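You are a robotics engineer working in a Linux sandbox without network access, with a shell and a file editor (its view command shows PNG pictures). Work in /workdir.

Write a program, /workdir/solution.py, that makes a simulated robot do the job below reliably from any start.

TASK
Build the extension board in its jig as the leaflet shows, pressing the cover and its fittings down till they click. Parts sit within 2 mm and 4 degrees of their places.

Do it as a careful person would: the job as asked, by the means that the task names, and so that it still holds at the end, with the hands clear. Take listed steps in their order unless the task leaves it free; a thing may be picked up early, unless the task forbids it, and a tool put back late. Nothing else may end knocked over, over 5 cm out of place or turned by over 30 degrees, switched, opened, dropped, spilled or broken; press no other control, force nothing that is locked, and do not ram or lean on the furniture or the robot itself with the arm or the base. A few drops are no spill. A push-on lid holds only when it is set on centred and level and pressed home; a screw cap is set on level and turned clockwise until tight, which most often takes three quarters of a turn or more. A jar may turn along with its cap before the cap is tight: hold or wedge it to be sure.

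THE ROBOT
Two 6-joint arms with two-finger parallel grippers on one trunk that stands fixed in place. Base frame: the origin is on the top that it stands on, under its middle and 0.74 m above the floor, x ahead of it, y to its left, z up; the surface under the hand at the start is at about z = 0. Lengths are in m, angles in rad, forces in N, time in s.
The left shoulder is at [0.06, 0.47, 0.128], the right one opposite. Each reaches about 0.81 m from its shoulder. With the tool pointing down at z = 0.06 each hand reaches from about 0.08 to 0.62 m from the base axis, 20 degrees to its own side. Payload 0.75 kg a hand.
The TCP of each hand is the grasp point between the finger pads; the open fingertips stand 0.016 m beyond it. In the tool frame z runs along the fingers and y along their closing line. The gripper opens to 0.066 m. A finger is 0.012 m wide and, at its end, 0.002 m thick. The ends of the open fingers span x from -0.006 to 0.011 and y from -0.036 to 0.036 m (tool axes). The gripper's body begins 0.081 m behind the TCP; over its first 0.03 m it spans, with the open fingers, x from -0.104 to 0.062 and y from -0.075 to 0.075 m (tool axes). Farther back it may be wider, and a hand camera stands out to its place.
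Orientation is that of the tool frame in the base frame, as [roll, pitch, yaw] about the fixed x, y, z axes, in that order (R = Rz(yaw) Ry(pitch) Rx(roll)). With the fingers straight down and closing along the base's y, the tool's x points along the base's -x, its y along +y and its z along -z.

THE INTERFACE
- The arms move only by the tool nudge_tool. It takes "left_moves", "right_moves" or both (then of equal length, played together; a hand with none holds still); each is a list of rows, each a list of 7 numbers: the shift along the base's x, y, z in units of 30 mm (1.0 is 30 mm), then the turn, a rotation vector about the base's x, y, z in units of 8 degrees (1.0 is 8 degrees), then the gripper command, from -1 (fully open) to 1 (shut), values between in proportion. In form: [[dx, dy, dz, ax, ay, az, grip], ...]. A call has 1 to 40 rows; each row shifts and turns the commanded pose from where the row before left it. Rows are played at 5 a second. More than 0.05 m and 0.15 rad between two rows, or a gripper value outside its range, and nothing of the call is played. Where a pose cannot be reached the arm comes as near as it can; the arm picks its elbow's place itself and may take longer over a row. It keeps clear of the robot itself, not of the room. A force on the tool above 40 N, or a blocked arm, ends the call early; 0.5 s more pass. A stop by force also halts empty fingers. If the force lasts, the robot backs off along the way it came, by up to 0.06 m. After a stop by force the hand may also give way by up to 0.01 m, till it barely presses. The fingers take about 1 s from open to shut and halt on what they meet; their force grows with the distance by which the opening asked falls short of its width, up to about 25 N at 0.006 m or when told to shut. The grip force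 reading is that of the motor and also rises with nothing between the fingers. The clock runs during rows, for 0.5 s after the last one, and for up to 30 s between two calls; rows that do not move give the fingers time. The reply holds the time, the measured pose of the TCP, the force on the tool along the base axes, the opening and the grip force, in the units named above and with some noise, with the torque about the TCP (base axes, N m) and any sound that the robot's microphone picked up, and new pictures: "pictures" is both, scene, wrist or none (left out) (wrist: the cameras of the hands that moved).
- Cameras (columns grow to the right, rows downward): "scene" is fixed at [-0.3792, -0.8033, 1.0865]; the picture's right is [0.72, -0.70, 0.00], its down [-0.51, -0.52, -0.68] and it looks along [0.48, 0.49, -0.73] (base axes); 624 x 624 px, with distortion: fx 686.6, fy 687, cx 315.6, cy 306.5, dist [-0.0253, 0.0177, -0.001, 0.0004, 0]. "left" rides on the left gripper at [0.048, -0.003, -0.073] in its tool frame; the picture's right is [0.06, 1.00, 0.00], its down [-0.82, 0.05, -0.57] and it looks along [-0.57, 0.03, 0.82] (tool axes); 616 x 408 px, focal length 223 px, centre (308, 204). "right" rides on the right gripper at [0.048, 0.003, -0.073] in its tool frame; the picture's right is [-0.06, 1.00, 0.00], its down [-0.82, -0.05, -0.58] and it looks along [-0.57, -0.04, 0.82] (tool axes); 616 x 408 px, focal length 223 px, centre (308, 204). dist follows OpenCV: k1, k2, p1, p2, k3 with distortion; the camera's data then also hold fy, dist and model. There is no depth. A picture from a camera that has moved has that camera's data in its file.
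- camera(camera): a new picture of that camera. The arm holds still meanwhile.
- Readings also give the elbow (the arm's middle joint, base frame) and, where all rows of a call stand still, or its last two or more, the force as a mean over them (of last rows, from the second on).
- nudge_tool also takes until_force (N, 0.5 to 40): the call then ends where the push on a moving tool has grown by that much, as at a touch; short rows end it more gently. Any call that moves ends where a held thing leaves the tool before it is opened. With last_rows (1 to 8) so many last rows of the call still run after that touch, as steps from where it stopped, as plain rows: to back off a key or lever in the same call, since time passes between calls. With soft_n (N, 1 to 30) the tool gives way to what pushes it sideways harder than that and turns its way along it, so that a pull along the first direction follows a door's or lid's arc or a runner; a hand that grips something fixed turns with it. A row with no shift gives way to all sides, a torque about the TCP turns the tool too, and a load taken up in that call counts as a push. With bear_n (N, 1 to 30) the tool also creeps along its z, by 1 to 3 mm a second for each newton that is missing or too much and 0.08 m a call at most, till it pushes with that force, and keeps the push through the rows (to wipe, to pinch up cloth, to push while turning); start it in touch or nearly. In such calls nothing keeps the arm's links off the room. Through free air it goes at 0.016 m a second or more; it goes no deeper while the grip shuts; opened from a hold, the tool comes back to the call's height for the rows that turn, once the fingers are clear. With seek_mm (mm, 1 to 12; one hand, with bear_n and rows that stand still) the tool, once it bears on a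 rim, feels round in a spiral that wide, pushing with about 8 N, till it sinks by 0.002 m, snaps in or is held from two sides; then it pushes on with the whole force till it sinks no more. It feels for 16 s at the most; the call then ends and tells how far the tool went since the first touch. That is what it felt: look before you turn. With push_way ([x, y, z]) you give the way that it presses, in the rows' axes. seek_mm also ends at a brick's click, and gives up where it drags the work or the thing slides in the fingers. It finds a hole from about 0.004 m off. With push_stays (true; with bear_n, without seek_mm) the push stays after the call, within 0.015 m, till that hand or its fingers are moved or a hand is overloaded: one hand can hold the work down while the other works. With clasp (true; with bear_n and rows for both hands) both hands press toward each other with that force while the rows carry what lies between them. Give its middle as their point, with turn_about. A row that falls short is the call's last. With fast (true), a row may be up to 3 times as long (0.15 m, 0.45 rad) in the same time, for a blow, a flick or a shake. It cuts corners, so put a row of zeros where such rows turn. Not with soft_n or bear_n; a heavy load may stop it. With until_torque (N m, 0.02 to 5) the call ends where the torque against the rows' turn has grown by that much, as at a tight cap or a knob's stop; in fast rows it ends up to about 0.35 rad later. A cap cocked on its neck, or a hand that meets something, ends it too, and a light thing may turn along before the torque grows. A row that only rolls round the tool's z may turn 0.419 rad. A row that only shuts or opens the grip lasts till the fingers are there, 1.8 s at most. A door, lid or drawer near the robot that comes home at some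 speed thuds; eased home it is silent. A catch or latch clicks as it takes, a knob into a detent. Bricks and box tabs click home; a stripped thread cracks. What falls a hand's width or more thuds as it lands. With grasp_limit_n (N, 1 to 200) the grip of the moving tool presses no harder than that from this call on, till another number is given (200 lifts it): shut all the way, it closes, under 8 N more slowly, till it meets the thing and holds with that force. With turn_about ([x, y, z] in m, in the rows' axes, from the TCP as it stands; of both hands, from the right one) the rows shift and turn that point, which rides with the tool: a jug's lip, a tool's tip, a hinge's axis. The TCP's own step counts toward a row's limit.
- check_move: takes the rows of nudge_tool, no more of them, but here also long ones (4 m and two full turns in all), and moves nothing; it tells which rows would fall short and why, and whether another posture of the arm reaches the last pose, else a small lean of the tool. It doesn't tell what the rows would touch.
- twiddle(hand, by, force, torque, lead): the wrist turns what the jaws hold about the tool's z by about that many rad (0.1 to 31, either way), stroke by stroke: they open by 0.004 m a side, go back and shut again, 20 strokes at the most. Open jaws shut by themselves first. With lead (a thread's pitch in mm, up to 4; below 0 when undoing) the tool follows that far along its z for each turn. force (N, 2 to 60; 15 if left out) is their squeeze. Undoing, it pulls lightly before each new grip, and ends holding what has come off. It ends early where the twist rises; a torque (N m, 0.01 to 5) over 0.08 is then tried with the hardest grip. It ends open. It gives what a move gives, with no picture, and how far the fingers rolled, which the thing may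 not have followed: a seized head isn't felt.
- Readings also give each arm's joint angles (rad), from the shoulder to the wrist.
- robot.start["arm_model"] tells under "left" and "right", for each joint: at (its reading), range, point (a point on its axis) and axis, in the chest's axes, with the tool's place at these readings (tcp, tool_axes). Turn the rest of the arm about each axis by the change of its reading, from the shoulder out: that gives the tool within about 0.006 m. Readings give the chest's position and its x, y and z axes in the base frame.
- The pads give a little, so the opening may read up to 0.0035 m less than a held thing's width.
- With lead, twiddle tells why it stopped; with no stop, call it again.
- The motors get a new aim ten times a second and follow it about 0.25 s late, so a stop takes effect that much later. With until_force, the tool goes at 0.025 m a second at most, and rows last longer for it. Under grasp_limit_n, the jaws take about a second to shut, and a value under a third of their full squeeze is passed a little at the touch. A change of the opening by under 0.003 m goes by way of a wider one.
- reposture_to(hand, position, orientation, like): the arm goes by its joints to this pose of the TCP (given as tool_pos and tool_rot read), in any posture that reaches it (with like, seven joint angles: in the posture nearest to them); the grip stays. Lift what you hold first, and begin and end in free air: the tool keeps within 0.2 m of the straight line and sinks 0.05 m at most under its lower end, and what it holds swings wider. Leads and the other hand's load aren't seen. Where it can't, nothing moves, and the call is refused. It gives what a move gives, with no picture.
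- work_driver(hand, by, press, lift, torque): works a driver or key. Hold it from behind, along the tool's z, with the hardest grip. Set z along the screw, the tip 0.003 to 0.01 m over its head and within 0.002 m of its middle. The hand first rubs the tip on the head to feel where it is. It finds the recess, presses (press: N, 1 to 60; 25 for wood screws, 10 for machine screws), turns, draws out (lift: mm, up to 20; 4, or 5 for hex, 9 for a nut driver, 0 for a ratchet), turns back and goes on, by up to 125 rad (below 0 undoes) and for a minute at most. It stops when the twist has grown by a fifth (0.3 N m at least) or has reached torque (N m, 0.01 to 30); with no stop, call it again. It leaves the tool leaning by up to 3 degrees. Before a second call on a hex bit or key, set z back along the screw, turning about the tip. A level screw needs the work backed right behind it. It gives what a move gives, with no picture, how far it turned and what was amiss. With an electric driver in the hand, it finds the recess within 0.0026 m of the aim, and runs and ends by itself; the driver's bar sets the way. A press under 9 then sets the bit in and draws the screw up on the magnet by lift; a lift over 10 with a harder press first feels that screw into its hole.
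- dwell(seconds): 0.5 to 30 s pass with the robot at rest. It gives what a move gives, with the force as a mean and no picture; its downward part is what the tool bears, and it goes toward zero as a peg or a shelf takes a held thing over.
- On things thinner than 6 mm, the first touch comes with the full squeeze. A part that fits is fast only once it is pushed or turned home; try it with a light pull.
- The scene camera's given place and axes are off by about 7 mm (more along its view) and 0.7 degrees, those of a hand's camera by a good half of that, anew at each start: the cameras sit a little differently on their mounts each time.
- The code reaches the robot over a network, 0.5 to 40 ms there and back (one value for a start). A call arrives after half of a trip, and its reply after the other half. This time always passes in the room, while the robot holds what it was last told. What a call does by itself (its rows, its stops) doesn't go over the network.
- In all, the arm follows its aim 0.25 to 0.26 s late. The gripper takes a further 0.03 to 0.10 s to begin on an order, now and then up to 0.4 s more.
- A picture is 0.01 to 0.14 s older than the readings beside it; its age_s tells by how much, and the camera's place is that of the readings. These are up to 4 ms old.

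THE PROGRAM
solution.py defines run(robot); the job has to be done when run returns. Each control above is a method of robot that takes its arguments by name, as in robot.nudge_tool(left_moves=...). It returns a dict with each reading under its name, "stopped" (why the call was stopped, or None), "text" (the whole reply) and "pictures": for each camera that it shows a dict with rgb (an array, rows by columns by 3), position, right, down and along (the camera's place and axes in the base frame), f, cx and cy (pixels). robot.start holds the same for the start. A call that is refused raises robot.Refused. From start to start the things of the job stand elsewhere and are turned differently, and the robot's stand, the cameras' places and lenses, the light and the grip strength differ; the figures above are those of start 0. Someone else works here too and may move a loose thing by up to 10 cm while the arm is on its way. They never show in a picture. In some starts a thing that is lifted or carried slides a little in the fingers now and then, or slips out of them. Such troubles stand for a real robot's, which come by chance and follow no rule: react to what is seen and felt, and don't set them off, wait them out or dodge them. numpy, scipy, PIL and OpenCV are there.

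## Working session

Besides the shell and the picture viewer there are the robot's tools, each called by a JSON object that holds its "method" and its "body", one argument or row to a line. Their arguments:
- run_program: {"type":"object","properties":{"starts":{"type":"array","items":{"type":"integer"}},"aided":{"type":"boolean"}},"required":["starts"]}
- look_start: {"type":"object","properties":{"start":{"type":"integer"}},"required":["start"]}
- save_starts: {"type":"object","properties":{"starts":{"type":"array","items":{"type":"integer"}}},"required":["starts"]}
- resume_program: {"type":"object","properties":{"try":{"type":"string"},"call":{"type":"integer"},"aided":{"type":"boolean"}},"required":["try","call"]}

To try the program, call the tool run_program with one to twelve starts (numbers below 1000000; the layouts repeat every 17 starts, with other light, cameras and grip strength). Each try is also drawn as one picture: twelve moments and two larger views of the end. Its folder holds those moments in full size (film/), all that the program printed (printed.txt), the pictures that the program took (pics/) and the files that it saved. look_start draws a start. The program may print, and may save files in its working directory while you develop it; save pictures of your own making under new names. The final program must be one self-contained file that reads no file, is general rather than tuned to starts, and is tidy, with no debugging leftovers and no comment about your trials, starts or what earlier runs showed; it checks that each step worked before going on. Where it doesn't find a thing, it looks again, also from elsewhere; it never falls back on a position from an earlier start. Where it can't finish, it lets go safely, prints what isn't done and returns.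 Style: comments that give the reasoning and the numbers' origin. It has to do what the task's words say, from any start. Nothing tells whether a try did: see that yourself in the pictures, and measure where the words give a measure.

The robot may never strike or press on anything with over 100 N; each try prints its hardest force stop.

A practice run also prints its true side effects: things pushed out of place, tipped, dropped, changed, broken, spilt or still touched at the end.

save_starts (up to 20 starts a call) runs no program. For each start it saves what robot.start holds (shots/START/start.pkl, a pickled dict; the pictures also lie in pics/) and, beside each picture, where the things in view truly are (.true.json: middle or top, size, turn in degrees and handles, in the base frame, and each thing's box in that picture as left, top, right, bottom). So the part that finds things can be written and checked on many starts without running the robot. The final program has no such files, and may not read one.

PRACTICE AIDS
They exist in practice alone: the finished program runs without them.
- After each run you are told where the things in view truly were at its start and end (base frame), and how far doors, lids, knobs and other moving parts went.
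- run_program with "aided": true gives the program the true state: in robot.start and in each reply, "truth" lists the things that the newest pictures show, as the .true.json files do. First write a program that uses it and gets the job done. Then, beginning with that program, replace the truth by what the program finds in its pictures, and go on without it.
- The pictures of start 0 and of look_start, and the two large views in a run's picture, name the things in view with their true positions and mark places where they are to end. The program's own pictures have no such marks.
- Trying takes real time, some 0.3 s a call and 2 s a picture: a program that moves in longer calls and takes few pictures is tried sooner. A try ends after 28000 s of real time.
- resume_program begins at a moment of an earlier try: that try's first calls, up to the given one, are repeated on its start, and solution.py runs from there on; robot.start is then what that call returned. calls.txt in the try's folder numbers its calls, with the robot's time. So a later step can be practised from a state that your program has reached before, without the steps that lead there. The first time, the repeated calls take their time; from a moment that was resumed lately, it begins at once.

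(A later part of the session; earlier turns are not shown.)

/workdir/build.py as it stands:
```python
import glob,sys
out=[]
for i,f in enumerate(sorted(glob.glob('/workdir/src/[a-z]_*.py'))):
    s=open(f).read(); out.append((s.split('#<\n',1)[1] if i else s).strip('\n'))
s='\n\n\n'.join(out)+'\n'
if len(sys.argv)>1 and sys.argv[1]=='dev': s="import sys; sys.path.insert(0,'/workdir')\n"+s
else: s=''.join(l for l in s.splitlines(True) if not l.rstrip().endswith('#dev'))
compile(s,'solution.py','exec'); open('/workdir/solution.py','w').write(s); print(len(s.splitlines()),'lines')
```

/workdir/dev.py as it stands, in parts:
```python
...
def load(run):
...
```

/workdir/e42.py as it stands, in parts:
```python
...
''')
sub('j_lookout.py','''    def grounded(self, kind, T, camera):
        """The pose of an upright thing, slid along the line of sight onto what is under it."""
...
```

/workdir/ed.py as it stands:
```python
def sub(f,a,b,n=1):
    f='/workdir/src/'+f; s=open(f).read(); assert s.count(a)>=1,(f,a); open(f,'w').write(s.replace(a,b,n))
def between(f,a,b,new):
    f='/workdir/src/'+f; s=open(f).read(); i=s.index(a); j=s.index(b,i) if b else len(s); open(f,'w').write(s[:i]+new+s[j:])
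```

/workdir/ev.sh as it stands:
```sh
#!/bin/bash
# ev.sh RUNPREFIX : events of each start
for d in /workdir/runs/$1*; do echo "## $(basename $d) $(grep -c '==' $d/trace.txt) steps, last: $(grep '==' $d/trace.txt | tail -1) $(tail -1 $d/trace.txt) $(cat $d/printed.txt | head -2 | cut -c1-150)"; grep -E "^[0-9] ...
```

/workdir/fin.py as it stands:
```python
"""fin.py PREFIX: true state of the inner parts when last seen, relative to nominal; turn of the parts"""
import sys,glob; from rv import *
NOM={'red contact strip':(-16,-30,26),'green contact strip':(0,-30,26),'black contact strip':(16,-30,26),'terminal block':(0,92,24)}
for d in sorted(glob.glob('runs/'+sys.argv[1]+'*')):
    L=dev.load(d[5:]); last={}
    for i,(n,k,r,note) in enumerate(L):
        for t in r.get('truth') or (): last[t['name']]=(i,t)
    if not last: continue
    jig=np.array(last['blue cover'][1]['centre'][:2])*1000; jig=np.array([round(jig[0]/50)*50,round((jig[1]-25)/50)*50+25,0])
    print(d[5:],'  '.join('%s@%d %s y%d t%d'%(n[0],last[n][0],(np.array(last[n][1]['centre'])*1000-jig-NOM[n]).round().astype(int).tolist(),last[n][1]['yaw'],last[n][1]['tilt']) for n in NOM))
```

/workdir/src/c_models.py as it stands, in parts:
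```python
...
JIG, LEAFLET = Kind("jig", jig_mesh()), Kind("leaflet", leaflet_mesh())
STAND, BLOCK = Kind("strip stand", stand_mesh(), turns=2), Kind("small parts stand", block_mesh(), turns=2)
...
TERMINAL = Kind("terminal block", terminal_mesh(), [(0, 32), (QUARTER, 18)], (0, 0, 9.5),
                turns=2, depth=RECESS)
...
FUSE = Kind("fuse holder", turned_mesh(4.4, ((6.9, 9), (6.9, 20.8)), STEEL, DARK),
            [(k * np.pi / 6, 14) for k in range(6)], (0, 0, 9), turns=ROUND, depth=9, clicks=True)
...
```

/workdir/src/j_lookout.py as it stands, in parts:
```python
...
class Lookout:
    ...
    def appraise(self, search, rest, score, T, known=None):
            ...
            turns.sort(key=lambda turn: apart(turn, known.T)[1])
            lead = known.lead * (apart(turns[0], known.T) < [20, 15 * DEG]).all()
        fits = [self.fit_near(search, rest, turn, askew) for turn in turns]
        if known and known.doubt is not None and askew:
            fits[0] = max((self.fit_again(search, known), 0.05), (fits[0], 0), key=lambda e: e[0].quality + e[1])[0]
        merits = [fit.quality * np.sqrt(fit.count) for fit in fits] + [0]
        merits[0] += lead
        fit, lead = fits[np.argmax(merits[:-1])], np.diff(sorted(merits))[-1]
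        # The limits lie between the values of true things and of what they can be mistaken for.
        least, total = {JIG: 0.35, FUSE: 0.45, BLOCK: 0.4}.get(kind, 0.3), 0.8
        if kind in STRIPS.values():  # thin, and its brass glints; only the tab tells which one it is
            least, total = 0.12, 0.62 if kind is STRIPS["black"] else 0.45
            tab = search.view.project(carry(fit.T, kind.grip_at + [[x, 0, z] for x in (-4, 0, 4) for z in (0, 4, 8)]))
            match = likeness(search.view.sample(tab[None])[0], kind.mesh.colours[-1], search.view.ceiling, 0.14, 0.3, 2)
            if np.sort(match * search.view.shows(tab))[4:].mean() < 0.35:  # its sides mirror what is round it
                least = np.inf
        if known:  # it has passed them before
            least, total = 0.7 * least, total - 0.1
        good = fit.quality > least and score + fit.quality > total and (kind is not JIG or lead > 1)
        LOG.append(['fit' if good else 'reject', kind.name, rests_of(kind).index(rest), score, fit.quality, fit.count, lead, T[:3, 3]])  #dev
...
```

```bash
cd /workdir && export OMP_NUM_THREADS=1 && python - <<'E'
import pickle,numpy as np,collections
rows=pickle.load(open('/tmp/qs.pkl','rb'))
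for r in rows:
    if r[0] in('fuse holder','black strip','switch') and r[1]=='reject' and r[2]==0 and r[6]<10 and r[7]<5 and r[8] in('hover','close','side') and r[3]>0.4: print(r[0],r[3:6],round(r[6],1),r[8:])
E
cat runs/0[45]*/trace.txt | grep " seat terminal" | awk '{print $5}' | sort -n | awk '{a[NR]=$1} END{print NR,a[1],a[2],a[3],a[5],a[10],a[int(NR/2)]}'
for d in runs/0[45]*; do n=$(grep -c "EV setback" $d/trace.txt 2>/dev/null); [ "${n:-0}" -ge 5 ] && echo $d $n; done | tr '\n' ';'
```

```text
black strip (0.48, 0.26, 464) 5.0 ('hover', '050_start115', 68)
fuse holder (0.47, 0.23, 50) 6.0 ('close', '050_start206', 343)
fuse holder (0.52, 0.2, 49) 6.9 ('close', '050_start206', 343)
fuse holder (0.52, 0.21, 50) 6.8 ('close', '050_start206', 343)
fuse holder (0.95, 0.4, 53) 3.6 ('close', '051_start126', 354)
black strip (0.57, 0.4, 418) 0.6 ('hover', '053_start306', 69)
black strip (0.46, 0.27, 496) 4.0 ('close', '053_start306', 70)
black strip (0.49, 0.32, 482) 7.9 ('hover', '054_start132', 66)
fuse holder (0.68, 0.3, 52) 1.7 ('hover', '054_start133', 21)
switch (0.5, 0.17, 167) 5.4 ('close', '054_start133', 224)
black strip (0.51, 0.32, 469) 6.0 ('hover', '055_start132', 74)
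switch (0.41, 0.24, 131) 2.7 ('side', '056_start135', 421)
fuse holder (0.63, 0.43, 50) 5.7 ('close', '057_start138', 383)
black strip (0.55, 0.44, 472) 7.3 ('hover', '058_start149', 67)
fuse holder (0.62, 0.18, 44) 5.2 ('close', '058_start155', 336)
fuse holder (0.66, 0.18, 45) 6.8 ('close', '058_start155', 336)
fuse holder (0.62, 0.43, 45) 4.0 ('close', '058_start155', 338)
119 0.01 0.03 0.43 0.44 0.45 0.61
runs/054_start141 11;runs/055_start132 5;runs/055_start133 6;runs/055_start141 6;runs/056_start134 5;runs/056_start135 13;runs/057_start145 11;runs/057_start147 10;runs/058_start152 8;
```

```bash
cd /workdir && python - <<'E'
from ed import *
sub('j_lookout.py','''        # The limits lie between the values of true things and of what they can be mistaken for.
        least, total = {JIG: 0.35, FUSE: 0.45, BLOCK: 0.4}.get(kind, 0.3), 0.8
''','''        # The limits lie between the values of true things and of what they can be mistaken for.
        # Most of the terminal block's edges are those of its screws, which do not match if they glint.
        least, total = {JIG: 0.35, FUSE: 0.45, BLOCK: 0.4, TERMINAL: 0.15}.get(kind, 0.3), 0.8
''')
E
python build.py dev && rm -rf old/src14 && cp -r src old/src14
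```

```text
2423 lines
```

{"method": "run_program", "body": {
  "starts": [152,145,159,161,162,163,164,165,166,167,168,170],
  "aided": true
}}

```text
start 152: the program ran to its end; ended at 961 s after 401 calls; force stops 0; side effects: none; picture: runs/059_start152/film.png
truly, at the start (base frame, m): white lower shell middle [0.338, 0.358, 0.011], turned -91.0 degrees; red contact strip middle [0.339, -0.282, 0.017], turned -72.0 degrees; green contact strip middle [0.37, -0.271, 0.017], turned -72.0 degrees; black contact strip middle [0.308, -0.292, 0.017], turned -72.0 degrees; terminal block middle [0.592, 0.355, 0.01], turned 106.0 degrees; blue cover middle [0.446, 0.001, 0.014], turned -92.0 degrees; socket insert middle [0.145, -0.107, 0.01], turned -130.0 degrees; socket insert middle [0.553, -0.195, 0.01], turned -11.0 degrees; socket insert middle [0.606, -0.401, 0.01], turned 34.0 degrees; socket insert middle [0.284, -0.452, 0.01], turned 39.0 degrees; switch module middle [0.456, 0.347, 0.011], turned 27.0 degrees; fuse holder middle [0.384, 0.192, 0.011], turned 7.0 degrees; pilot lens middle [0.148, 0.242, 0.01], turned 136.0 degrees; strip stand middle [0.339, -0.282, 0.006], turned -72.0 degrees; leaflet middle [0.605, 0.097, 0.133], turned -89.0 degrees; small parts stand middle [0.405, 0.395, 0.007], turned -90.0 degrees
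truly, at the end (base frame, m): white lower shell middle [0.3, 0.027, 0.021], turned -90.0 degrees; blue cover middle [0.3, 0.026, 0.036], turned -90.0 degrees; socket insert middle [0.299, -0.073, 0.049], turned -90.0 degrees; socket insert middle [0.3, 0.065, 0.049], turned -90.0 degrees; socket insert middle [0.3, 0.019, 0.049], turned -90.0 degrees; socket insert middle [0.299, -0.027, 0.049], turned -90.0 degrees; switch module middle [0.3, 0.105, 0.05], turned -90.0 degrees; fuse holder middle [0.286, 0.135, 0.052], turned -61.0 degrees; pilot lens middle [0.313, 0.135, 0.051], turned -104.0 degrees; small parts stand middle [0.405, 0.395, 0.007], turned -90.0 degrees; strip stand middle [0.338, -0.282, 0.006], turned -72.0 degrees

start 145: the program ran to its end; ended at 892 s after 348 calls; force stops 0; side effects: none; picture: runs/059_start145/film.png
truly, at the start (base frame, m): white lower shell middle [0.222, 0.357, 0.011], turned 83.0 degrees; red contact strip middle [0.454, -0.388, 0.012], turned -66.0 degrees; green contact strip middle [0.044, -0.313, 0.012], turned -110.0 degrees; black contact strip middle [0.2, -0.279, 0.017], turned -89.0 degrees; terminal block middle [0.112, 0.066, 0.01], turned -21.0 degrees; blue cover middle [0.325, 0.022, 0.014], turned 93.0 degrees; socket insert middle [0.104, -0.024, 0.01], turned 165.0 degrees; socket insert middle [0.42, -0.245, 0.01], turned 159.0 degrees; socket insert middle [0.364, -0.378, 0.01], turned 78.0 degrees; socket insert middle [0.207, -0.445, 0.01], turned 154.0 degrees; switch module middle [0.352, 0.284, 0.011], turned 169.0 degrees; fuse holder middle [0.313, 0.184, 0.011], turned -114.0 degrees; pilot lens middle [0.425, 0.266, 0.01], turned -70.0 degrees; leaflet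 middle [0.499, 0.025, 0.133], turned -90.0 degrees; strip stand middle [0.233, -0.278, 0.006], turned -89.0 degrees; small parts stand middle [0.305, 0.395, 0.007], turned -90.0 degrees
truly, at the end (base frame, m): white lower shell middle [0.201, 0.027, 0.021], turned -90.0 degrees; blue cover middle [0.201, 0.025, 0.036], turned -90.0 degrees; socket insert middle [0.2, -0.028, 0.049], turned -91.0 degrees; socket insert middle [0.201, 0.018, 0.049], turned -90.0 degrees; socket insert middle [0.2, -0.074, 0.049], turned -90.0 degrees; socket insert middle [0.201, 0.064, 0.049], turned -90.0 degrees; switch module middle [0.201, 0.104, 0.05], turned -90.0 degrees; fuse holder middle [0.187, 0.134, 0.052], turned 74.0 degrees; pilot lens middle [0.214, 0.134, 0.051], turned 73.0 degrees; small parts stand middle [0.305, 0.395, 0.007], turned -90.0 degrees; strip stand middle [0.231, -0.278, 0.006], turned -89.0 degrees

start 159: the program ran to its end; ended at 901 s after 374 calls; force stops 0; side effects: none; picture: runs/059_start159/film.png
truly, at the start (base frame, m): white lower shell middle [0.332, 0.338, 0.011], turned -91.0 degrees; red contact strip middle [0.355, -0.279, 0.017], turned -95.0 degrees; green contact strip middle [0.119, -0.193, 0.012], turned 57.0 degrees; black contact strip middle [0.322, -0.276, 0.017], turned -95.0 degrees; terminal block middle [0.299, 0.513, 0.01], turned -97.0 degrees; blue cover middle [0.401, 0.027, 0.014], turned -89.0 degrees; socket insert middle [0.112, -0.022, 0.01], turned -98.0 degrees; socket insert middle [0.27, -0.466, 0.01], turned -129.0 degrees; socket insert middle [0.458, -0.297, 0.01], turned 32.0 degrees; socket insert middle [0.549, -0.304, 0.01], turned 90.0 degrees; switch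 module middle [0.404, 0.311, 0.011], turned -89.0 degrees; fuse holder middle [0.397, 0.237, 0.011], turned 52.0 degrees; pilot lens middle [0.118, 0.178, 0.01], turned -113.0 degrees; strip stand middle [0.355, -0.279, 0.006], turned -95.0 degrees; leaflet middle [0.586, 0.007, 0.133], turned -96.0 degrees; small parts stand middle [0.405, 0.395, 0.007], turned -90.0 degrees
truly, at the end (base frame, m): white lower shell middle [0.3, 0.027, 0.021], turned -90.0 degrees; blue cover middle [0.3, 0.026, 0.036], turned -90.0 degrees; socket insert middle [0.3, 0.065, 0.049], turned -90.0 degrees; socket insert middle [0.3, -0.027, 0.049], turned -90.0 degrees; socket insert middle [0.3, 0.019, 0.049], turned -90.0 degrees; socket insert middle [0.3, -0.073, 0.049], turned -90.0 degrees; switch module middle [0.3, 0.105, 0.05], turned -90.0 degrees; fuse holder middle [0.286, 0.135, 0.052], turned 140.0 degrees; pilot lens middle [0.313, 0.135, 0.051], turned 23.0 degrees; small parts stand middle [0.405, 0.395, 0.007], turned -90.0 degrees; strip stand middle [0.352, -0.279, 0.006], turned -95.0 degrees

start 161: the program ran to its end; ended at 1035 s after 411 calls; force stops 0; side effects: none; picture: runs/059_start161/film.png
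truly, at the start (base frame, m): white lower shell middle [0.306, 0.23, 0.011], turned 179.0 degrees; red contact strip middle [0.48, -0.431, 0.012], turned 91.0 degrees; green contact strip middle [0.404, -0.262, 0.017], turned -107.0 degrees; black contact strip middle [0.341, -0.243, 0.017], turned -107.0 degrees; terminal block middle [0.217, 0.093, 0.01], turned 30.0 degrees; blue cover middle [0.431, 0.009, 0.014], turned -77.0 degrees; socket insert middle [0.211, -0.203, 0.01], turned -65.0 degrees; socket insert middle [0.519, -0.273, 0.01], turned 114.0 degrees; socket insert middle [0.557, -0.367, 0.01], turned 20.0 degrees; socket insert middle [0.385, -0.408, 0.01], turned 90.0 degrees; switch module middle [0.262, 0.309, 0.011], turned -108.0 degrees; fuse holder middle [0.346, 0.433, 0.011], turned 167.0 degrees; pilot lens middle [0.539, 0.363, 0.01], turned -148.0 degrees; strip stand middle [0.373, -0.252, 0.006], turned -107.0 degrees; leaflet middle [0.622, 0.022, 0.133], turned -90.0 degrees; small parts stand middle [0.405, 0.395, 0.007], turned -90.0 degrees
truly, at the end (base frame, m): white lower shell middle [0.3, 0.027, 0.021], turned -90.0 degrees; blue cover middle [0.3, 0.026, 0.036], turned -90.0 degrees; socket insert middle [0.3, -0.027, 0.049], turned -90.0 degrees; socket insert middle [0.3, 0.065, 0.049], turned -90.0 degrees; socket insert middle [0.3, 0.019, 0.049], turned -90.0 degrees; socket insert middle [0.3, -0.073, 0.049], turned -90.0 degrees; switch module middle [0.301, 0.105, 0.051], turned -90.0 degrees; fuse holder middle [0.287, 0.135, 0.052], turned 142.0 degrees; pilot lens middle [0.314, 0.135, 0.051], turned 57.0 degrees; small parts stand middle [0.405, 0.395, 0.007], turned -90.0 degrees; strip stand middle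 [0.371, -0.252, 0.006], turned -107.0 degrees

start 162: the program ran to its end; ended at 939 s after 366 calls; force stops 0; side effects: none; picture: runs/059_start162/film.png
truly, at the start (base frame, m): white lower shell middle [0.222, 0.357, 0.011], turned 83.0 degrees; red contact strip middle [0.454, -0.388, 0.012], turned -66.0 degrees; green contact strip middle [0.044, -0.313, 0.012], turned -110.0 degrees; black contact strip middle [0.2, -0.279, 0.017], turned -89.0 degrees; terminal block middle [0.112, 0.066, 0.01], turned -21.0 degrees; blue cover middle [0.325, 0.022, 0.014], turned 93.0 degrees; socket insert middle [0.104, -0.024, 0.01], turned 165.0 degrees; socket insert middle [0.42, -0.245, 0.01], turned 159.0 degrees; socket insert middle [0.364, -0.378, 0.01], turned 78.0 degrees; socket insert middle [0.207, -0.445, 0.01], turned 154.0 degrees; switch module middle [0.352, 0.284, 0.011], turned 169.0 degrees; fuse holder middle [0.313, 0.184, 0.011], turned -114.0 degrees; pilot lens middle [0.425, 0.266, 0.01], turned -70.0 degrees; leaflet middle [0.499, 0.025, 0.133], turned -90.0 degrees; strip stand middle [0.233, -0.278, 0.006], turned -89.0 degrees; small parts stand middle [0.305, 0.395, 0.007], turned -90.0 degrees
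truly, at the end (base frame, m): white lower shell middle [0.2, 0.027, 0.021], turned -90.0 degrees; blue cover middle [0.2, 0.025, 0.036], turned -90.0 degrees; socket insert middle [0.2, -0.028, 0.049], turned -90.0 degrees; socket insert middle [0.2, 0.018, 0.049], turned -90.0 degrees; socket insert middle [0.201, -0.074, 0.049], turned -90.0 degrees; socket insert middle [0.2, 0.064, 0.049], turned -90.0 degrees; switch module middle [0.201, 0.104, 0.05], turned -90.0 degrees; fuse holder middle [0.187, 0.134, 0.052], turned 96.0 degrees; pilot lens middle [0.214, 0.134, 0.051], turned -107.0 degrees; small parts stand middle [0.305, 0.395, 0.007], turned -90.0 degrees; strip stand middle [0.23, -0.279, 0.006], turned -89.0 degrees

start 163: the program ran to its end; ended at 1082 s after 432 calls; force stops 0; side effects: none; picture: runs/059_start163/film.png
truly, at the start (base frame, m): white lower shell middle [0.29, 0.367, 0.011], turned -66.0 degrees; red contact strip middle [0.336, -0.256, 0.017], turned -86.0 degrees; green contact strip middle [0.62, -0.306, 0.012], turned 35.0 degrees; black contact strip middle [0.303, -0.258, 0.017], turned -86.0 degrees; terminal block middle [0.426, 0.292, 0.01], turned 8.0 degrees; blue cover middle [0.398, 0.006, 0.014], turned -93.0 degrees; socket insert middle [0.112, -0.317, 0.01], turned 99.0 degrees; socket insert middle [0.111, -0.073, 0.01], turned 115.0 degrees; socket insert middle [0.445, -0.359, 0.01], turned -94.0 degrees; socket insert middle [0.359, -0.436, 0.01], turned 163.0 degrees; switch module middle [0.389, 0.172, 0.011], turned -150.0 degrees; fuse holder middle [0.471, 0.306, 0.011], turned 42.0 degrees; pilot lens middle [0.561, 0.452, 0.01], turned -117.0 degrees; leaflet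 middle [0.61, 0.077, 0.133], turned -88.0 degrees; strip stand middle [0.336, -0.256, 0.006], turned -86.0 degrees; small parts stand middle [0.405, 0.395, 0.007], turned -90.0 degrees
truly, at the end (base frame, m): white lower shell middle [0.301, 0.027, 0.021], turned -90.0 degrees; blue cover middle [0.301, 0.026, 0.036], turned -90.0 degrees; socket insert middle [0.301, 0.065, 0.049], turned -90.0 degrees; socket insert middle [0.301, 0.019, 0.049], turned -90.0 degrees; socket insert middle [0.3, -0.073, 0.049], turned -91.0 degrees; socket insert middle [0.3, -0.027, 0.049], turned -90.0 degrees; switch module middle [0.301, 0.105, 0.05], turned -90.0 degrees; fuse holder middle [0.287, 0.135, 0.052], turned 158.0 degrees; pilot lens middle [0.314, 0.134, 0.051], turned 161.0 degrees; small parts stand middle [0.405, 0.395, 0.007], turned -90.0 degrees; strip stand middle [0.335, -0.256, 0.006], turned -86.0 degrees

start 164: the program ran to its end; ended at 919 s after 373 calls; force stops 0; side effects: none; picture: runs/059_start164/film.png
truly, at the start (base frame, m): white lower shell middle [0.191, 0.308, 0.011], turned 78.0 degrees; red contact strip middle [0.118, -0.22, 0.012], turned -116.0 degrees; green contact strip middle [0.473, -0.145, 0.012], turned -86.0 degrees; black contact strip middle [0.43, -0.346, 0.012], turned 110.0 degrees; terminal block middle [0.383, 0.266, 0.01], turned 173.0 degrees; blue cover middle [0.405, 0.053, 0.014], turned -92.0 degrees; socket insert middle [0.208, -0.005, 0.01], turned -99.0 degrees; socket insert middle [0.207, -0.2, 0.01], turned 84.0 degrees; socket insert middle [0.327, -0.511, 0.01], turned 96.0 degrees; socket insert middle [0.524, -0.363, 0.01], turned -90.0 degrees; switch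 module middle [0.137, 0.038, 0.011], turned 108.0 degrees; fuse holder middle [0.397, 0.468, 0.011], turned 28.0 degrees; pilot lens middle [0.48, 0.124, 0.01], turned 8.0 degrees; strip stand middle [0.33, -0.325, 0.006], turned -90.0 degrees; leaflet middle [0.614, -0.067, 0.133], turned -88.0 degrees; small parts stand middle [0.405, 0.345, 0.007], turned -90.0 degrees
truly, at the end (base frame, m): white lower shell middle [0.3, -0.023, 0.021], turned -90.0 degrees; blue cover middle [0.3, -0.025, 0.036], turned -90.0 degrees; socket insert middle [0.3, 0.014, 0.049], turned -90.0 degrees; socket insert middle [0.3, -0.032, 0.049], turned -90.0 degrees; socket insert middle [0.3, -0.124, 0.049], turned -90.0 degrees; socket insert middle [0.3, -0.078, 0.049], turned -90.0 degrees; switch module middle [0.3, 0.055, 0.051], turned -90.0 degrees; fuse holder middle [0.286, 0.084, 0.052], turned 166.0 degrees; pilot lens middle [0.313, 0.085, 0.051], turned -109.0 degrees; strip stand middle [0.33, -0.325, 0.006], turned -90.0 degrees; small parts stand middle [0.405, 0.345, 0.007], turned -90.0 degrees; white tray middle [0.235, 0.87, 0.013], turned -90.0 degrees

start 165: the program ran to its end; ended at 891 s after 351 calls; force stops 0; side effects: none; picture: runs/059_start165/film.png
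truly, at the start (base frame, m): white lower shell middle [0.185, 0.228, 0.011], turned 122.0 degrees; red contact strip middle [0.609, -0.439, 0.012], turned -72.0 degrees; green contact strip middle [0.363, -0.375, 0.017], turned -90.0 degrees; black contact strip middle [0.132, -0.231, 0.012], turned 21.0 degrees; terminal block middle [0.374, 0.387, 0.01], turned -129.0 degrees; blue cover middle [0.396, -0.059, 0.014], turned -85.0 degrees; socket insert middle [0.426, -0.277, 0.01], turned -109.0 degrees; socket insert middle [0.487, -0.374, 0.01], turned -105.0 degrees; socket insert middle [0.5, -0.502, 0.01], turned -115.0 degrees; socket insert middle [0.31, -0.535, 0.01], turned 19.0 degrees; switch module middle [0.472, 0.144, 0.011], turned -135.0 degrees; fuse holder middle [0.417, 0.101, 0.011], turned -105.0 degrees; pilot lens middle [0.374, 0.155, 0.01], turned 171.0 degrees; strip stand middle [0.33, -0.375, 0.006], turned -90.0 degrees; leaflet middle [0.614, -0.08, 0.133], turned -88.0 degrees; small parts stand middle [0.405, 0.295, 0.007], turned -90.0 degrees
truly, at the end (base frame, m): white lower shell middle [0.3, -0.073, 0.021], turned -90.0 degrees; blue cover middle [0.3, -0.074, 0.036], turned -90.0 degrees; socket insert middle [0.3, -0.173, 0.049], turned -90.0 degrees; socket insert middle [0.3, -0.127, 0.049], turned -90.0 degrees; socket insert middle [0.3, -0.081, 0.049], turned -90.0 degrees; socket insert middle [0.3, -0.035, 0.049], turned -90.0 degrees; switch module middle [0.3, 0.005, 0.05], turned -90.0 degrees; fuse holder middle [0.286, 0.035, 0.052], turned -45.0 degrees; pilot lens middle [0.313, 0.035, 0.051], turned 44.0 degrees; strip stand middle [0.329, -0.375, 0.006], turned -90.0 degrees; small parts stand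 middle [0.405, 0.295, 0.007], turned -90.0 degrees

start 166: the program ran to its end; ended at 948 s after 366 calls; force stops 0; side effects: none; picture: runs/059_start166/film.png
truly, at the start (base frame, m): white lower shell middle [0.306, 0.361, 0.011], turned -85.0 degrees; red contact strip middle [0.347, -0.258, 0.017], turned -91.0 degrees; green contact strip middle [0.38, -0.259, 0.017], turned -91.0 degrees; black contact strip middle [0.511, -0.314, 0.012], turned -83.0 degrees; terminal block middle [0.114, 0.283, 0.01], turned 24.0 degrees; blue cover middle [0.413, 0.042, 0.014], turned 99.0 degrees; socket insert middle [0.106, -0.294, 0.01], turned 104.0 degrees; socket insert middle [0.144, -0.121, 0.01], turned 175.0 degrees; socket insert middle [0.36, -0.458, 0.01], turned -172.0 degrees; socket insert middle [0.186, -0.206, 0.01], turned 150.0 degrees; switch module middle [0.161, 0.323, 0.011], turned 155.0 degrees; fuse holder middle [0.38, 0.47, 0.011], turned -70.0 degrees; pilot lens middle [0.593, 0.331, 0.01], turned 34.0 degrees; strip stand middle [0.347, -0.258, 0.006], turned -91.0 degrees; leaflet middle [0.58, 0.025, 0.133], turned -91.0 degrees; small parts stand middle [0.405, 0.395, 0.007], turned -90.0 degrees
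truly, at the end (base frame, m): white lower shell middle [0.3, 0.027, 0.021], turned -90.0 degrees; blue cover middle [0.3, 0.026, 0.036], turned -90.0 degrees; socket insert middle [0.3, 0.019, 0.049], turned -90.0 degrees; socket insert middle [0.3, -0.073, 0.049], turned -90.0 degrees; socket insert middle [0.3, 0.065, 0.049], turned -90.0 degrees; socket insert middle [0.3, -0.027, 0.049], turned -90.0 degrees; switch module middle [0.301, 0.105, 0.05], turned -88.0 degrees; fuse holder middle [0.287, 0.135, 0.052], turned -42.0 degrees; pilot lens middle [0.314, 0.134, 0.051], turned -36.0 degrees; small parts stand middle [0.405, 0.395, 0.007], turned -90.0 degrees; strip stand middle [0.345, -0.259, 0.006], turned -91.0 degrees

start 167: the program ran to its end; ended at 1083 s after 413 calls; force stops 0; side effects: none; picture: runs/059_start167/film.png
truly, at the start (base frame, m): white lower shell middle [0.231, 0.391, 0.011], turned -77.0 degrees; red contact strip middle [0.423, -0.228, 0.012], turned -91.0 degrees; green contact strip middle [0.519, -0.47, 0.012], turned -102.0 degrees; black contact strip middle [0.166, -0.315, 0.012], turned 73.0 degrees; terminal block middle [0.434, 0.305, 0.01], turned 178.0 degrees; blue cover middle [0.404, 0.024, 0.014], turned -87.0 degrees; socket insert middle [0.226, 0.023, 0.01], turned -173.0 degrees; socket insert middle [0.135, -0.075, 0.01], turned 120.0 degrees; socket insert middle [0.355, -0.484, 0.01], turned -17.0 degrees; socket insert middle [0.607, -0.269, 0.01], turned -31.0 degrees; switch module middle [0.181, 0.131, 0.011], turned -66.0 degrees; fuse holder middle [0.353, 0.482, 0.011], turned -171.0 degrees; pilot lens middle [0.161, 0.216, 0.01], turned -111.0 degrees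; leaflet middle [0.586, 0.117, 0.133], turned -88.0 degrees; small parts stand middle [0.405, 0.395, 0.007], turned -90.0 degrees; strip stand middle [0.33, -0.275, 0.006], turned -90.0 degrees
truly, at the end (base frame, m): white lower shell middle [0.301, 0.027, 0.021], turned -90.0 degrees; blue cover middle [0.301, 0.026, 0.036], turned -90.0 degrees; socket insert middle [0.3, -0.027, 0.049], turned -90.0 degrees; socket insert middle [0.3, -0.073, 0.049], turned -90.0 degrees; socket insert middle [0.301, 0.019, 0.049], turned -90.0 degrees; socket insert middle [0.301, 0.065, 0.049], turned -90.0 degrees; switch module middle [0.301, 0.105, 0.051], turned -91.0 degrees; fuse holder middle [0.287, 0.135, 0.052], turned 141.0 degrees; pilot lens middle [0.314, 0.134, 0.051], turned 9.0 degrees; small parts stand middle [0.405, 0.395, 0.007], turned -90.0 degrees; strip stand middle [0.33, -0.275, 0.006], turned -90.0 degrees

start 168: the program ran to its end; ended at 968 s after 381 calls; force stops 0; side effects: none; picture: runs/059_start168/film.png
truly, at the start (base frame, m): white lower shell middle [0.154, 0.092, 0.011], turned 79.0 degrees; red contact strip middle [0.28, -0.325, 0.017], turned -90.0 degrees; green contact strip middle [0.137, -0.314, 0.012], turned -136.0 degrees; black contact strip middle [0.412, -0.52, 0.012], turned -156.0 degrees; terminal block middle [0.409, 0.161, 0.01], turned 70.0 degrees; blue cover middle [0.378, -0.007, 0.014], turned -80.0 degrees; socket insert middle [0.379, -0.259, 0.01], turned -89.0 degrees; socket insert middle [0.455, -0.338, 0.01], turned -148.0 degrees; socket insert middle [0.282, -0.474, 0.01], turned 109.0 degrees; socket insert middle [0.547, -0.379, 0.01], turned -2.0 degrees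; switch module middle [0.323, 0.488, 0.011], turned -160.0 degrees; fuse holder middle [0.349, 0.153, 0.011], turned -163.0 degrees; pilot lens middle [0.075, 0.316, 0.01], turned -32.0 degrees; small parts stand middle [0.355, 0.345, 0.007], turned -90.0 degrees; strip stand middle [0.28, -0.325, 0.006], turned -90.0 degrees
truly, at the end (base frame, m): white lower shell middle [0.25, -0.023, 0.021], turned -90.0 degrees; blue cover middle [0.25, -0.024, 0.036], turned -90.0 degrees; socket insert middle [0.25, -0.123, 0.049], turned -90.0 degrees; socket insert middle [0.25, -0.077, 0.049], turned -90.0 degrees; socket insert middle [0.25, -0.031, 0.049], turned -90.0 degrees; socket insert middle [0.25, 0.015, 0.049], turned -90.0 degrees; switch module middle [0.251, 0.055, 0.051], turned -90.0 degrees; fuse holder middle [0.237, 0.085, 0.052], turned -89.0 degrees; pilot lens middle [0.264, 0.085, 0.051], turned -61.0 degrees; small parts stand middle [0.355, 0.345, 0.007], turned -90.0 degrees; strip stand middle [0.278, -0.325, 0.006], turned -90.0 degrees

start 170: the program ran to its end; ended at 871 s after 345 calls; force stops 0; side effects: none; picture: runs/059_start170/film.png
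truly, at the start (base frame, m): white lower shell middle [0.281, 0.282, 0.011], turned -90.0 degrees; red contact strip middle [0.29, -0.361, 0.017], turned -87.0 degrees; green contact strip middle [0.322, -0.359, 0.017], turned -87.0 degrees; black contact strip middle [0.214, -0.405, 0.012], turned -87.0 degrees; terminal block middle [0.113, 0.043, 0.01], turned 57.0 degrees; blue cover middle [0.371, -0.031, 0.014], turned 99.0 degrees; socket insert middle [0.413, -0.527, 0.01], turned 1.0 degrees; socket insert middle [0.033, -0.188, 0.01], turned 9.0 degrees; socket insert middle [0.436, -0.344, 0.01], turned -104.0 degrees; socket insert middle [0.568, -0.358, 0.01], turned -127.0 degrees; switch module middle [0.214, 0.3, 0.011], turned -31.0 degrees; fuse holder middle [0.408, 0.237, 0.011], turned 43.0 degrees; pilot lens middle [0.401, 0.491, 0.01], turned -99.0 degrees; leaflet middle [0.565, -0.043, 0.133], turned -90.0 degrees; strip stand middle [0.29, -0.361, 0.006], turned -87.0 degrees; small parts stand middle [0.355, 0.345, 0.007], turned -90.0 degrees
truly, at the end (base frame, m): white lower shell middle [0.25, -0.023, 0.021], turned -90.0 degrees; blue cover middle [0.25, -0.024, 0.036], turned -90.0 degrees; socket insert middle [0.25, -0.031, 0.049], turned -90.0 degrees; socket insert middle [0.25, -0.077, 0.049], turned -90.0 degrees; socket insert middle [0.25, -0.123, 0.049], turned -90.0 degrees; socket insert middle [0.25, 0.015, 0.049], turned -90.0 degrees; switch module middle [0.251, 0.055, 0.051], turned -90.0 degrees; fuse holder middle [0.237, 0.085, 0.052], turned -11.0 degrees; pilot lens middle [0.264, 0.085, 0.051], turned -33.0 degrees; strip stand middle [0.288, -0.361, 0.006], turned -87.0 degrees; small parts stand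 middle [0.355, 0.345, 0.007], turned -90.0 degrees
```

```bash
cd /workdir && export OMP_NUM_THREADS=1 && bash ev.sh 059 30 "adrift\|EV seek\|EV slid\|EV eased\|overlap" | cut -c1-130; python fin.py 059 2>&1 | cut -c1-130
```

```text
## 059_start145 15 steps, last: 347 == end 884.50 348 end 91.03 
## 059_start152 15 steps, last: 400 == end 953.80 401 end 91.90 
## 059_start159 16 steps, last: 373 == end 896.40 374 end 87.21 
251 lost socket -0.59 1.00 [542.3 -304.9 0.0]
251 EV setback socket close the socket is not where it was
## 059_start161 16 steps, last: 410 == end 1031.00 411 end 107.16 
12 lost black strip 0.33 1.00 [342.9 -240.4 5.0]
72 EV setback red strip verify the red strip does not lie in its place
## 059_start162 15 steps, last: 365 == end 931.40 366 end 92.86 
10 lost switch -0.06 0.97 [345.6 281.7 0.0]
## 059_start163 17 steps, last: 431 == end 1077.40 432 end 114.51 
33 EV blocked shell
45 EV blocked shell
177 EV setback cover lift the left arm was stopped in row 6 (left hand): the held thing left the tool; the commanded pose is now t
195 EV setback cover lift the left arm was stopped in row 6 (left hand): the held thing left the tool; the commanded pose is now t
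## 059_start164 16 steps, last: 372 == end 911.10 373 end 97.23 
195 lost socket -0.60 1.00 [211.5 -198.5 0.0]
195 EV setback socket close the socket is not where it was
## 059_start165 16 steps, last: 350 == end 883.50 351 end 96.55 
159 lost socket -0.58 1.00 [300.0 -534.3 0.0]
159 EV setback socket close the socket is not where it was
## 059_start166 15 steps, last: 365 == end 943.20 366 end 87.72 
## 059_start167 18 steps, last: 412 == end 1078.70 413 end 119.34 
7 lost socket -0.10 1.00 [250.5 281.4 0.0]
103 EV setback black strip verify the black strip does not lie in its place
125 EV blocked black strip
136 EV blocked black strip
144 EV blocked black strip
145 EV setback black strip insert the black strip does not go in
333 lost switch -0.60 1.00 [176.2 134.2 0.0]
333 EV setback switch hover the switch is not where it was
## 059_start168 16 steps, last: 380 == end 960.20 381 end 97.84 
96 EV setback black strip lift the right arm was stopped in row 6 (right hand): the held thing left the tool; the commanded pose i
## 059_start170 16 steps, last: 344 == end 862.90 345 end 98.56 
84 EV setback black strip hover the pictures disagree about the black strip
059_start145 r@348 [1, 1, 0] y-90 t0  g@348 [1, 0, 0] y-90 t0  b@348 [1, 0, 0] y-90 t0  t@348 [1, 1, 0] y-90 t0
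059_start152 r@401 [-1, 1, 0] y-90 t0  g@401 [-1, 0, 0] y-90 t0  b@401 [0, 0, 0] y-90 t0  t@401 [0, 1, 0] y-90 t0
059_start159 r@374 [-1, 1, 0] y-90 t0  g@374 [0, 1, 0] y90 t0  b@374 [-1, 0, 0] y-90 t0  t@374 [0, 0, 0] y90 t0
059_start161 r@411 [1, 1, 0] y-90 t0  g@411 [0, 0, 0] y-90 t0  b@411 [0, 0, 0] y-90 t0  t@411 [1, 1, 0] y-90 t0
059_start162 r@366 [0, 1, 0] y-90 t0  g@366 [1, 0, 0] y-90 t0  b@366 [1, 0, 0] y-90 t0  t@366 [1, 1, 0] y-90 t0
059_start163 r@432 [0, 1, 0] y-90 t0  g@432 [0, 1, 0] y-90 t0  b@432 [0, 1, 0] y-90 t0  t@432 [1, 1, 0] y-90 t0
059_start164 r@373 [0, 0, 0] y-90 t0  g@373 [0, 1, 0] y90 t0  b@373 [0, 0, 0] y-90 t0  t@299 [0, 0, 0] y90 t0
059_start165 r@351 [0, 1, 0] y-90 t0  g@351 [0, 1, 0] y-90 t0  b@351 [0, 1, 0] y-90 t0  t@351 [0, 1, 0] y90 t0
059_start166 r@366 [0, 0, 0] y-90 t0  g@366 [0, 0, 0] y-90 t0  b@366 [0, 0, 0] y-90 t0  t@366 [1, 0, 0] y-90 t0
059_start167 r@413 [1, 1, 0] y-90 t0  g@413 [0, 1, 0] y90 t0  b@413 [1, 0, 0] y-90 t0  t@413 [0, 1, 0] y90 t0
059_start168 r@381 [0, 1, 0] y-90 t0  g@381 [0, 0, 0] y-90 t0  b@381 [0, 0, 0] y-90 t0  t@381 [1, 1, 0] y90 t0
059_start170 r@345 [0, 0, 0] y-90 t0  g@345 [1, 1, 0] y-90 t0  b@345 [0, 0, 0] y-90 t0  t@345 [0, 1, 0] y90 t0
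```

```bash
cd /workdir && f(){ awk -v a=$2 -v b=$3 '$1>=a && $1<=b' runs/$1/trace.txt | grep -v " fit \| reject \| reg \| board \| home \|adrift\|eased" | cut -c1-175; }; f 059_start163 18 58; echo; f 059_start167 86 170 | grep -v " hand "; echo; awk '$1>=72 && $1<=90' runs/059_start170/trace.txt | grep "black" | cut -c1-150
```

```text
18 plan shell left -0.18 66 [267.4 443.1 0.0] [-4.0 0.0 -18.5 0.0 0.0 0.0] [300.7 25.5 10.0]
23 grasp 57.00 [0.6 1.3 0.2 0.1 -0.0 0.3] [0.2 -0.5 0.0 0.0 0.0 0.0]
24 hand 0.53 0.53 1576 [-0.4 0.2 0.2 -0.0 -0.1 -0.3] [-0.4 0.2 0.5 0.1 -0.3 -0.3] 57.00
24 truth [-1.5 -1.0 0.6 0.2 0.0 0.2]
25 hand 0.52 0.53 1578 [0.1 0.1 0.0 0.0 -0.2 -0.4] [0.1 0.1 0.2 -0.0 -0.3 -0.3] 57.00
25 truth [-0.6 -0.8 0.4 0.1 0.0 0.4]
26 hand 0.53 0.54 1583 [0.1 0.1 0.0 -0.0 -0.2 -0.4] [0.1 0.1 0.1 0.1 -0.2 -0.4] 57.00
26 truth [-0.6 -1.1 0.4 0.1 1.0 0.4]
29 over [-0.3 0.1 9.7 0.1 -0.0 -0.1]
31 in [-0.1 0.1 7.1 0.2 -0.2 -0.1] False [0.1 -1.1 -6.9 0.1 0.0 0.5]
32 EV seek None (0.00 -0.00 -0.00)
33 in [1.9 0.9 4.8 -0.8 0.5 -0.1] False [0.1 0.0 -4.7 0.0 0.0 0.7]
33 EV blocked shell
35 hand 0.43 0.52 1569 [0.7 0.4 0.3 -0.1 1.2 -0.4] [1.0 0.1 4.6 -0.2 -0.8 -0.5] 57.00
35 truth [-0.8 -0.4 -5.0 0.2 1.0 1.1]
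40 over [0.3 -0.4 13.4 0.1 -0.0 0.2]
43 in [0.8 0.3 4.8 0.2 -0.4 0.2] False [0.1 -1.3 -4.7 -0.3 1.0 0.6]
44 EV seek None (-0.00 0.00 -0.00)
45 in [0.7 0.0 3.6 1.7 -1.1 1.5] False [-0.3 -0.6 -2.6 -1.6 1.0 2.1]
45 EV blocked shell
47 hand 0.28 0.54 1592 [1.1 0.4 0.1 0.0 -0.3 0.9] [1.5 -0.0 3.2 0.3 2.2 1.1] 57.30
47 EV slid
47 truth [0.7 -1.3 -0.3 0.3 1.0 0.8]
49 over [-0.2 -0.3 9.3 -0.1 0.2 0.2]
54 in [-0.1 -0.1 0.2 0.0 -0.4 0.1] False [0.8 -1.1 -0.2 -0.3 0.0 0.5]
57 seat shell 0.54 0.57 1648 [0.1 0.1 0.3] [0.1 0.2 0.2 -0.0 -0.1 0.1] [-0.0 -0.1 0.0 -0.3 -0.1 0.0]
57 truth [0.4 -1.4 -0.3 -0.4 0.0 0.5]
57 == red strip 180.50
57 plan red strip right 0.30 24 [337.1 -253.6 5.0] [50.0 0.0 -30.0 -0.0 -0.0 -180.0] [283.7 -3.2 14.4]

86 truth [3.5 -1.0 -3.8 -0.0 5.0 0.4]
94 over [0.4 -0.6 10.8 0.1 -0.3 -0.0]
99 in [-2.0 -0.6 1.0 0.5 0.3 0.1] False [3.6 -0.3 3.2 0.4 3.0 0.6]
102 seat black strip 0.30 0.34 490 [2.8 1.5 0.5] [-0.8 -0.1 0.3 -0.0 0.0 0.3] [-2.8 -0.0 -0.2 -2.8 0.1 0.4]
102 truth [5.2 1.6 4.7 0.3 3.0 0.1]
103 seat black strip 0.24 0.25 546 [3.7 2.5 4.4] [-0.0 0.4 -0.1 0.0 0.2 -0.0] [-2.9 1.1 1.6 2.0 -1.7 0.9]
103 truth [4.2 1.9 4.5 0.4 3.0 0.1]
103 EV setback black strip verify the black strip does not lie in its place
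103 == black strip 154.40
106 plan black strip right 0.42 24 [311.8 1.0 18.1] [-42.0 0.0 -30.0 -0.0 -0.0 -180.0] [311.5 -2.4 14.0]
107 plan black strip right -0.60 24 [310.4 -3.6 25.3] [-42.0 0.0 -30.0 -0.0 -0.0 -180.0] [311.5 -2.5 14.0]
108 plan black strip right -0.61 24 [310.8 -3.4 24.4] [-42.0 0.0 -30.0 -0.0 -0.0 -180.0] [311.5 -2.6 14.0]
112 grasp 7.00 [-0.2 0.9 1.2 0.1 -0.1 0.2] [3.6 2.5 -5.9 0.2 3.0 3.3]
113 truth [3.5 1.9 -5.9 0.5 3.0 3.0]
114 truth [4.4 2.4 -6.5 -0.0 5.0 0.2]
115 truth [3.6 2.6 -6.5 0.1 5.0 0.1]
122 over [0.2 -0.2 10.2 -0.1 -0.1 -0.1]
123 in [-1.1 -0.4 9.8 0.1 0.3 -0.1] False [3.7 2.7 -5.6 0.4 3.0 0.4]
124 EV seek None (0.00 -0.01 -0.00)
125 in [6.1 0.5 7.6 0.8 1.2 -0.3] False [3.9 3.1 -7.5 0.6 1.0 1.6]
125 EV blocked black strip
127 EV slid
127 truth [4.6 4.1 -8.4 0.1 1.0 1.8]
133 over [0.3 0.5 10.4 0.0 -0.0 0.0]
134 in [-0.4 1.0 10.6 0.4 0.5 -0.1] False [4.3 4.2 -6.2 0.3 3.0 0.6]
135 EV seek None (0.00 -0.00 -0.00)
136 in [4.6 1.0 7.3 -0.4 -0.3 -0.2] False [4.1 4.1 -6.9 0.5 1.0 0.4]
136 EV blocked black strip
138 truth [3.6 4.5 -6.9 0.1 1.0 0.5]
140 over [-0.3 -0.1 11.2 0.2 0.1 -0.0]
142 in [-1.1 -0.2 8.9 0.3 0.2 -0.1] False [3.9 4.5 -4.6 0.6 3.0 0.4]
143 EV seek None (-0.00 -0.01 -0.00)
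144 in [5.2 0.3 5.8 0.5 -0.2 -0.8] False [3.5 4.7 -6.6 1.2 1.0 0.6]
144 EV blocked black strip
145 EV setback black strip insert the black strip does not go in
145 == black strip 154.40
147 truth [2.2 3.5 -5.2 0.8 0.0 0.8]
152 seat red strip 0.53 0.56 640 [0.1 0.7 0.4] [0.2 -0.0 -0.1 -0.1 -0.0 -0.0] [0.1 -0.6 -0.0 -2.9 -0.1 -0.1]
152 truth [4.8 -2.0 0.5 0.7 0.0 0.1]
153 seat green strip 0.58 0.57 477 [0.1 1.3 0.5] [0.0 0.2 -0.1 0.1 -0.1 0.3] [0.1 0.7 0.1 1.9 -0.2 0.4]
153 truth [4.6 -1.8 0.5 0.6 0.0 0.1]
153 plan black strip right 0.46 24 [180.1 -29.1 0.0] [-50.0 0.0 -30.0 0.0 0.0 0.0] [311.5 -2.4 14.0]
154 plan black strip right -0.53 24 [178.7 -23.7 0.0] [-50.0 0.0 -30.0 0.0 0.0 0.0] [311.5 -2.7 14.0]
155 plan black strip right -0.53 24 [178.4 -23.8 0.0] [-50.0 0.0 -30.0 0.0 0.0 0.0] [311.2 -2.6 14.0]
159 grasp 7.00 [0.5 -0.4 1.5 0.0 -0.2 -0.2] [3.6 -2.2 -0.5 0.2 1.0 0.0]
160 truth [4.4 -2.3 0.6 0.3 1.0 0.1]
161 truth [4.1 -1.5 0.3 0.7 1.0 0.3]
162 truth [4.0 -2.1 -0.0 -0.3 1.0 0.3]
164 over [0.2 -0.2 10.6 -0.1 -0.0 -0.0]
168 in [-0.3 0.2 1.1 0.2 0.1 -0.0] False [4.0 -2.1 2.2 0.4 2.0 0.2]

73 == black strip 128.20
73 plan black strip right 1.74 15 [215.1 -405.2 0.0] [-50.0 0.0 -30.0 0.0 0.0 0.0] [268.6 -54.2 14.0]
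75 fit black strip 0 0.65 0.47 429 12.36 [214.4 -406.1 0.0]
75 plan black strip right 1.88 15 [214.1 -405.5 0.0] [-51.6 0.0 -30.0 0.0 6.0 0.0] [268.3 -54.7 14.0]
76 fit black strip 0 0.66 0.50 408 17.19 [215.1 -404.1 0.0]
76 plan black strip right 1.04 15 [215.2 -405.2 0.0] [-51.6 0.0 -30.0 0.0 6.0 0.0] [268.3 -54.7 14.0]
77 fit black strip 0 0.66 0.44 455 21.44 [214.4 -405.2 0.0]
77 plan black strip right 1.70 15 [214.4 -405.8 0.0] [-51.6 0.0 -30.0 0.0 6.0 0.0] [268.3 -54.7 14.0]
78 fit black strip 0 0.68 0.47 405 25.80 [215.0 -404.5 0.0]
78 plan black strip right 0.89 15 [215.4 -405.3 0.0] [-50.0 0.0 -30.0 0.0 0.0 0.0] [268.3 -54.7 14.0]
79 fit black strip 0 0.62 0.46 434 30.30 [214.0 -407.8 0.0]
79 fit black strip 0 0.62 0.44 432 30.04 [215.4 -405.3 0.0]
79 plan black strip right 1.60 15 [214.4 -405.7 0.0] [-51.6 0.0 -30.0 0.0 6.0 0.0] [268.3 -54.7 14.0]
80 fit black strip 0 0.66 0.52 410 35.33 [215.8 -404.8 0.0]
80 plan black strip right 1.01 15 [215.2 -405.3 0.0] [-51.6 0.0 -30.0 0.0 6.0 0.0] [268.3 -54.7 14.0]
81 fit black strip 0 0.68 0.46 482 39.81 [214.9 -405.6 0.0]
81 plan black strip right 1.48 15 [214.5 -405.4 0.0] [-51.6 0.0 -30.0 0.0 6.0 0.0] [268.3 -54.7 14.0]
82 fit black strip 0 0.70 0.48 412 44.47 [214.6 -404.8 0.0]
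82 plan black strip right 0.93 15 [215.4 -405.1 0.0] [-50.0 0.0 -30.0 0.0 0.0 0.0] [268.3 -54.7 14.0]
83 fit black strip 0 0.61 0.45 430 48.89 [214.4 -408.1 0.0]
83 fit black strip 0 0.61 0.43 432 48.30 [215.4 -405.1 0.0]
83 plan black strip right 1.69 15 [214.3 -405.7 0.0] [-51.6 0.0 -30.0 0.0 6.0 0.0] [268.3 -54.7 14.0]
84 fit black strip 0 0.68 0.49 407 53.35 [215.9 -403.9 0.0]
84 fit black strip 0 0.68 0.52 409 54.01 [214.3 -405.7 0.0]
84 EV setback black strip hover the pictures disagree about the black strip
84 == black strip 128.20
86 plan black strip right 2.20 15 [215.4 -405.4 -0.0] [-42.0 0.0 -30.0 -0.0 -0.0 -180.0] [268.3 -54.7 14.0]
87 fit black strip 0 0.60 0.42 547 57.78 [214.7 -406.1 0.0]
87 plan black strip right 2.08 15 [214.6 -405.2 0.0] [-43.6 0.0 -30.9 -9.4 -0.0 -179.8] [268.3 -54.7 14.0]
88 fit black strip 0 0.52 0.36 594 61.00 [214.3 -405.2 0.0]
88 plan black strip right 3.02 15 [214.2 -405.0 0.0] [-43.6 0.0 -30.9 -9.4 -0.0 -179.8] [268.3 -54.8 14.0]
```

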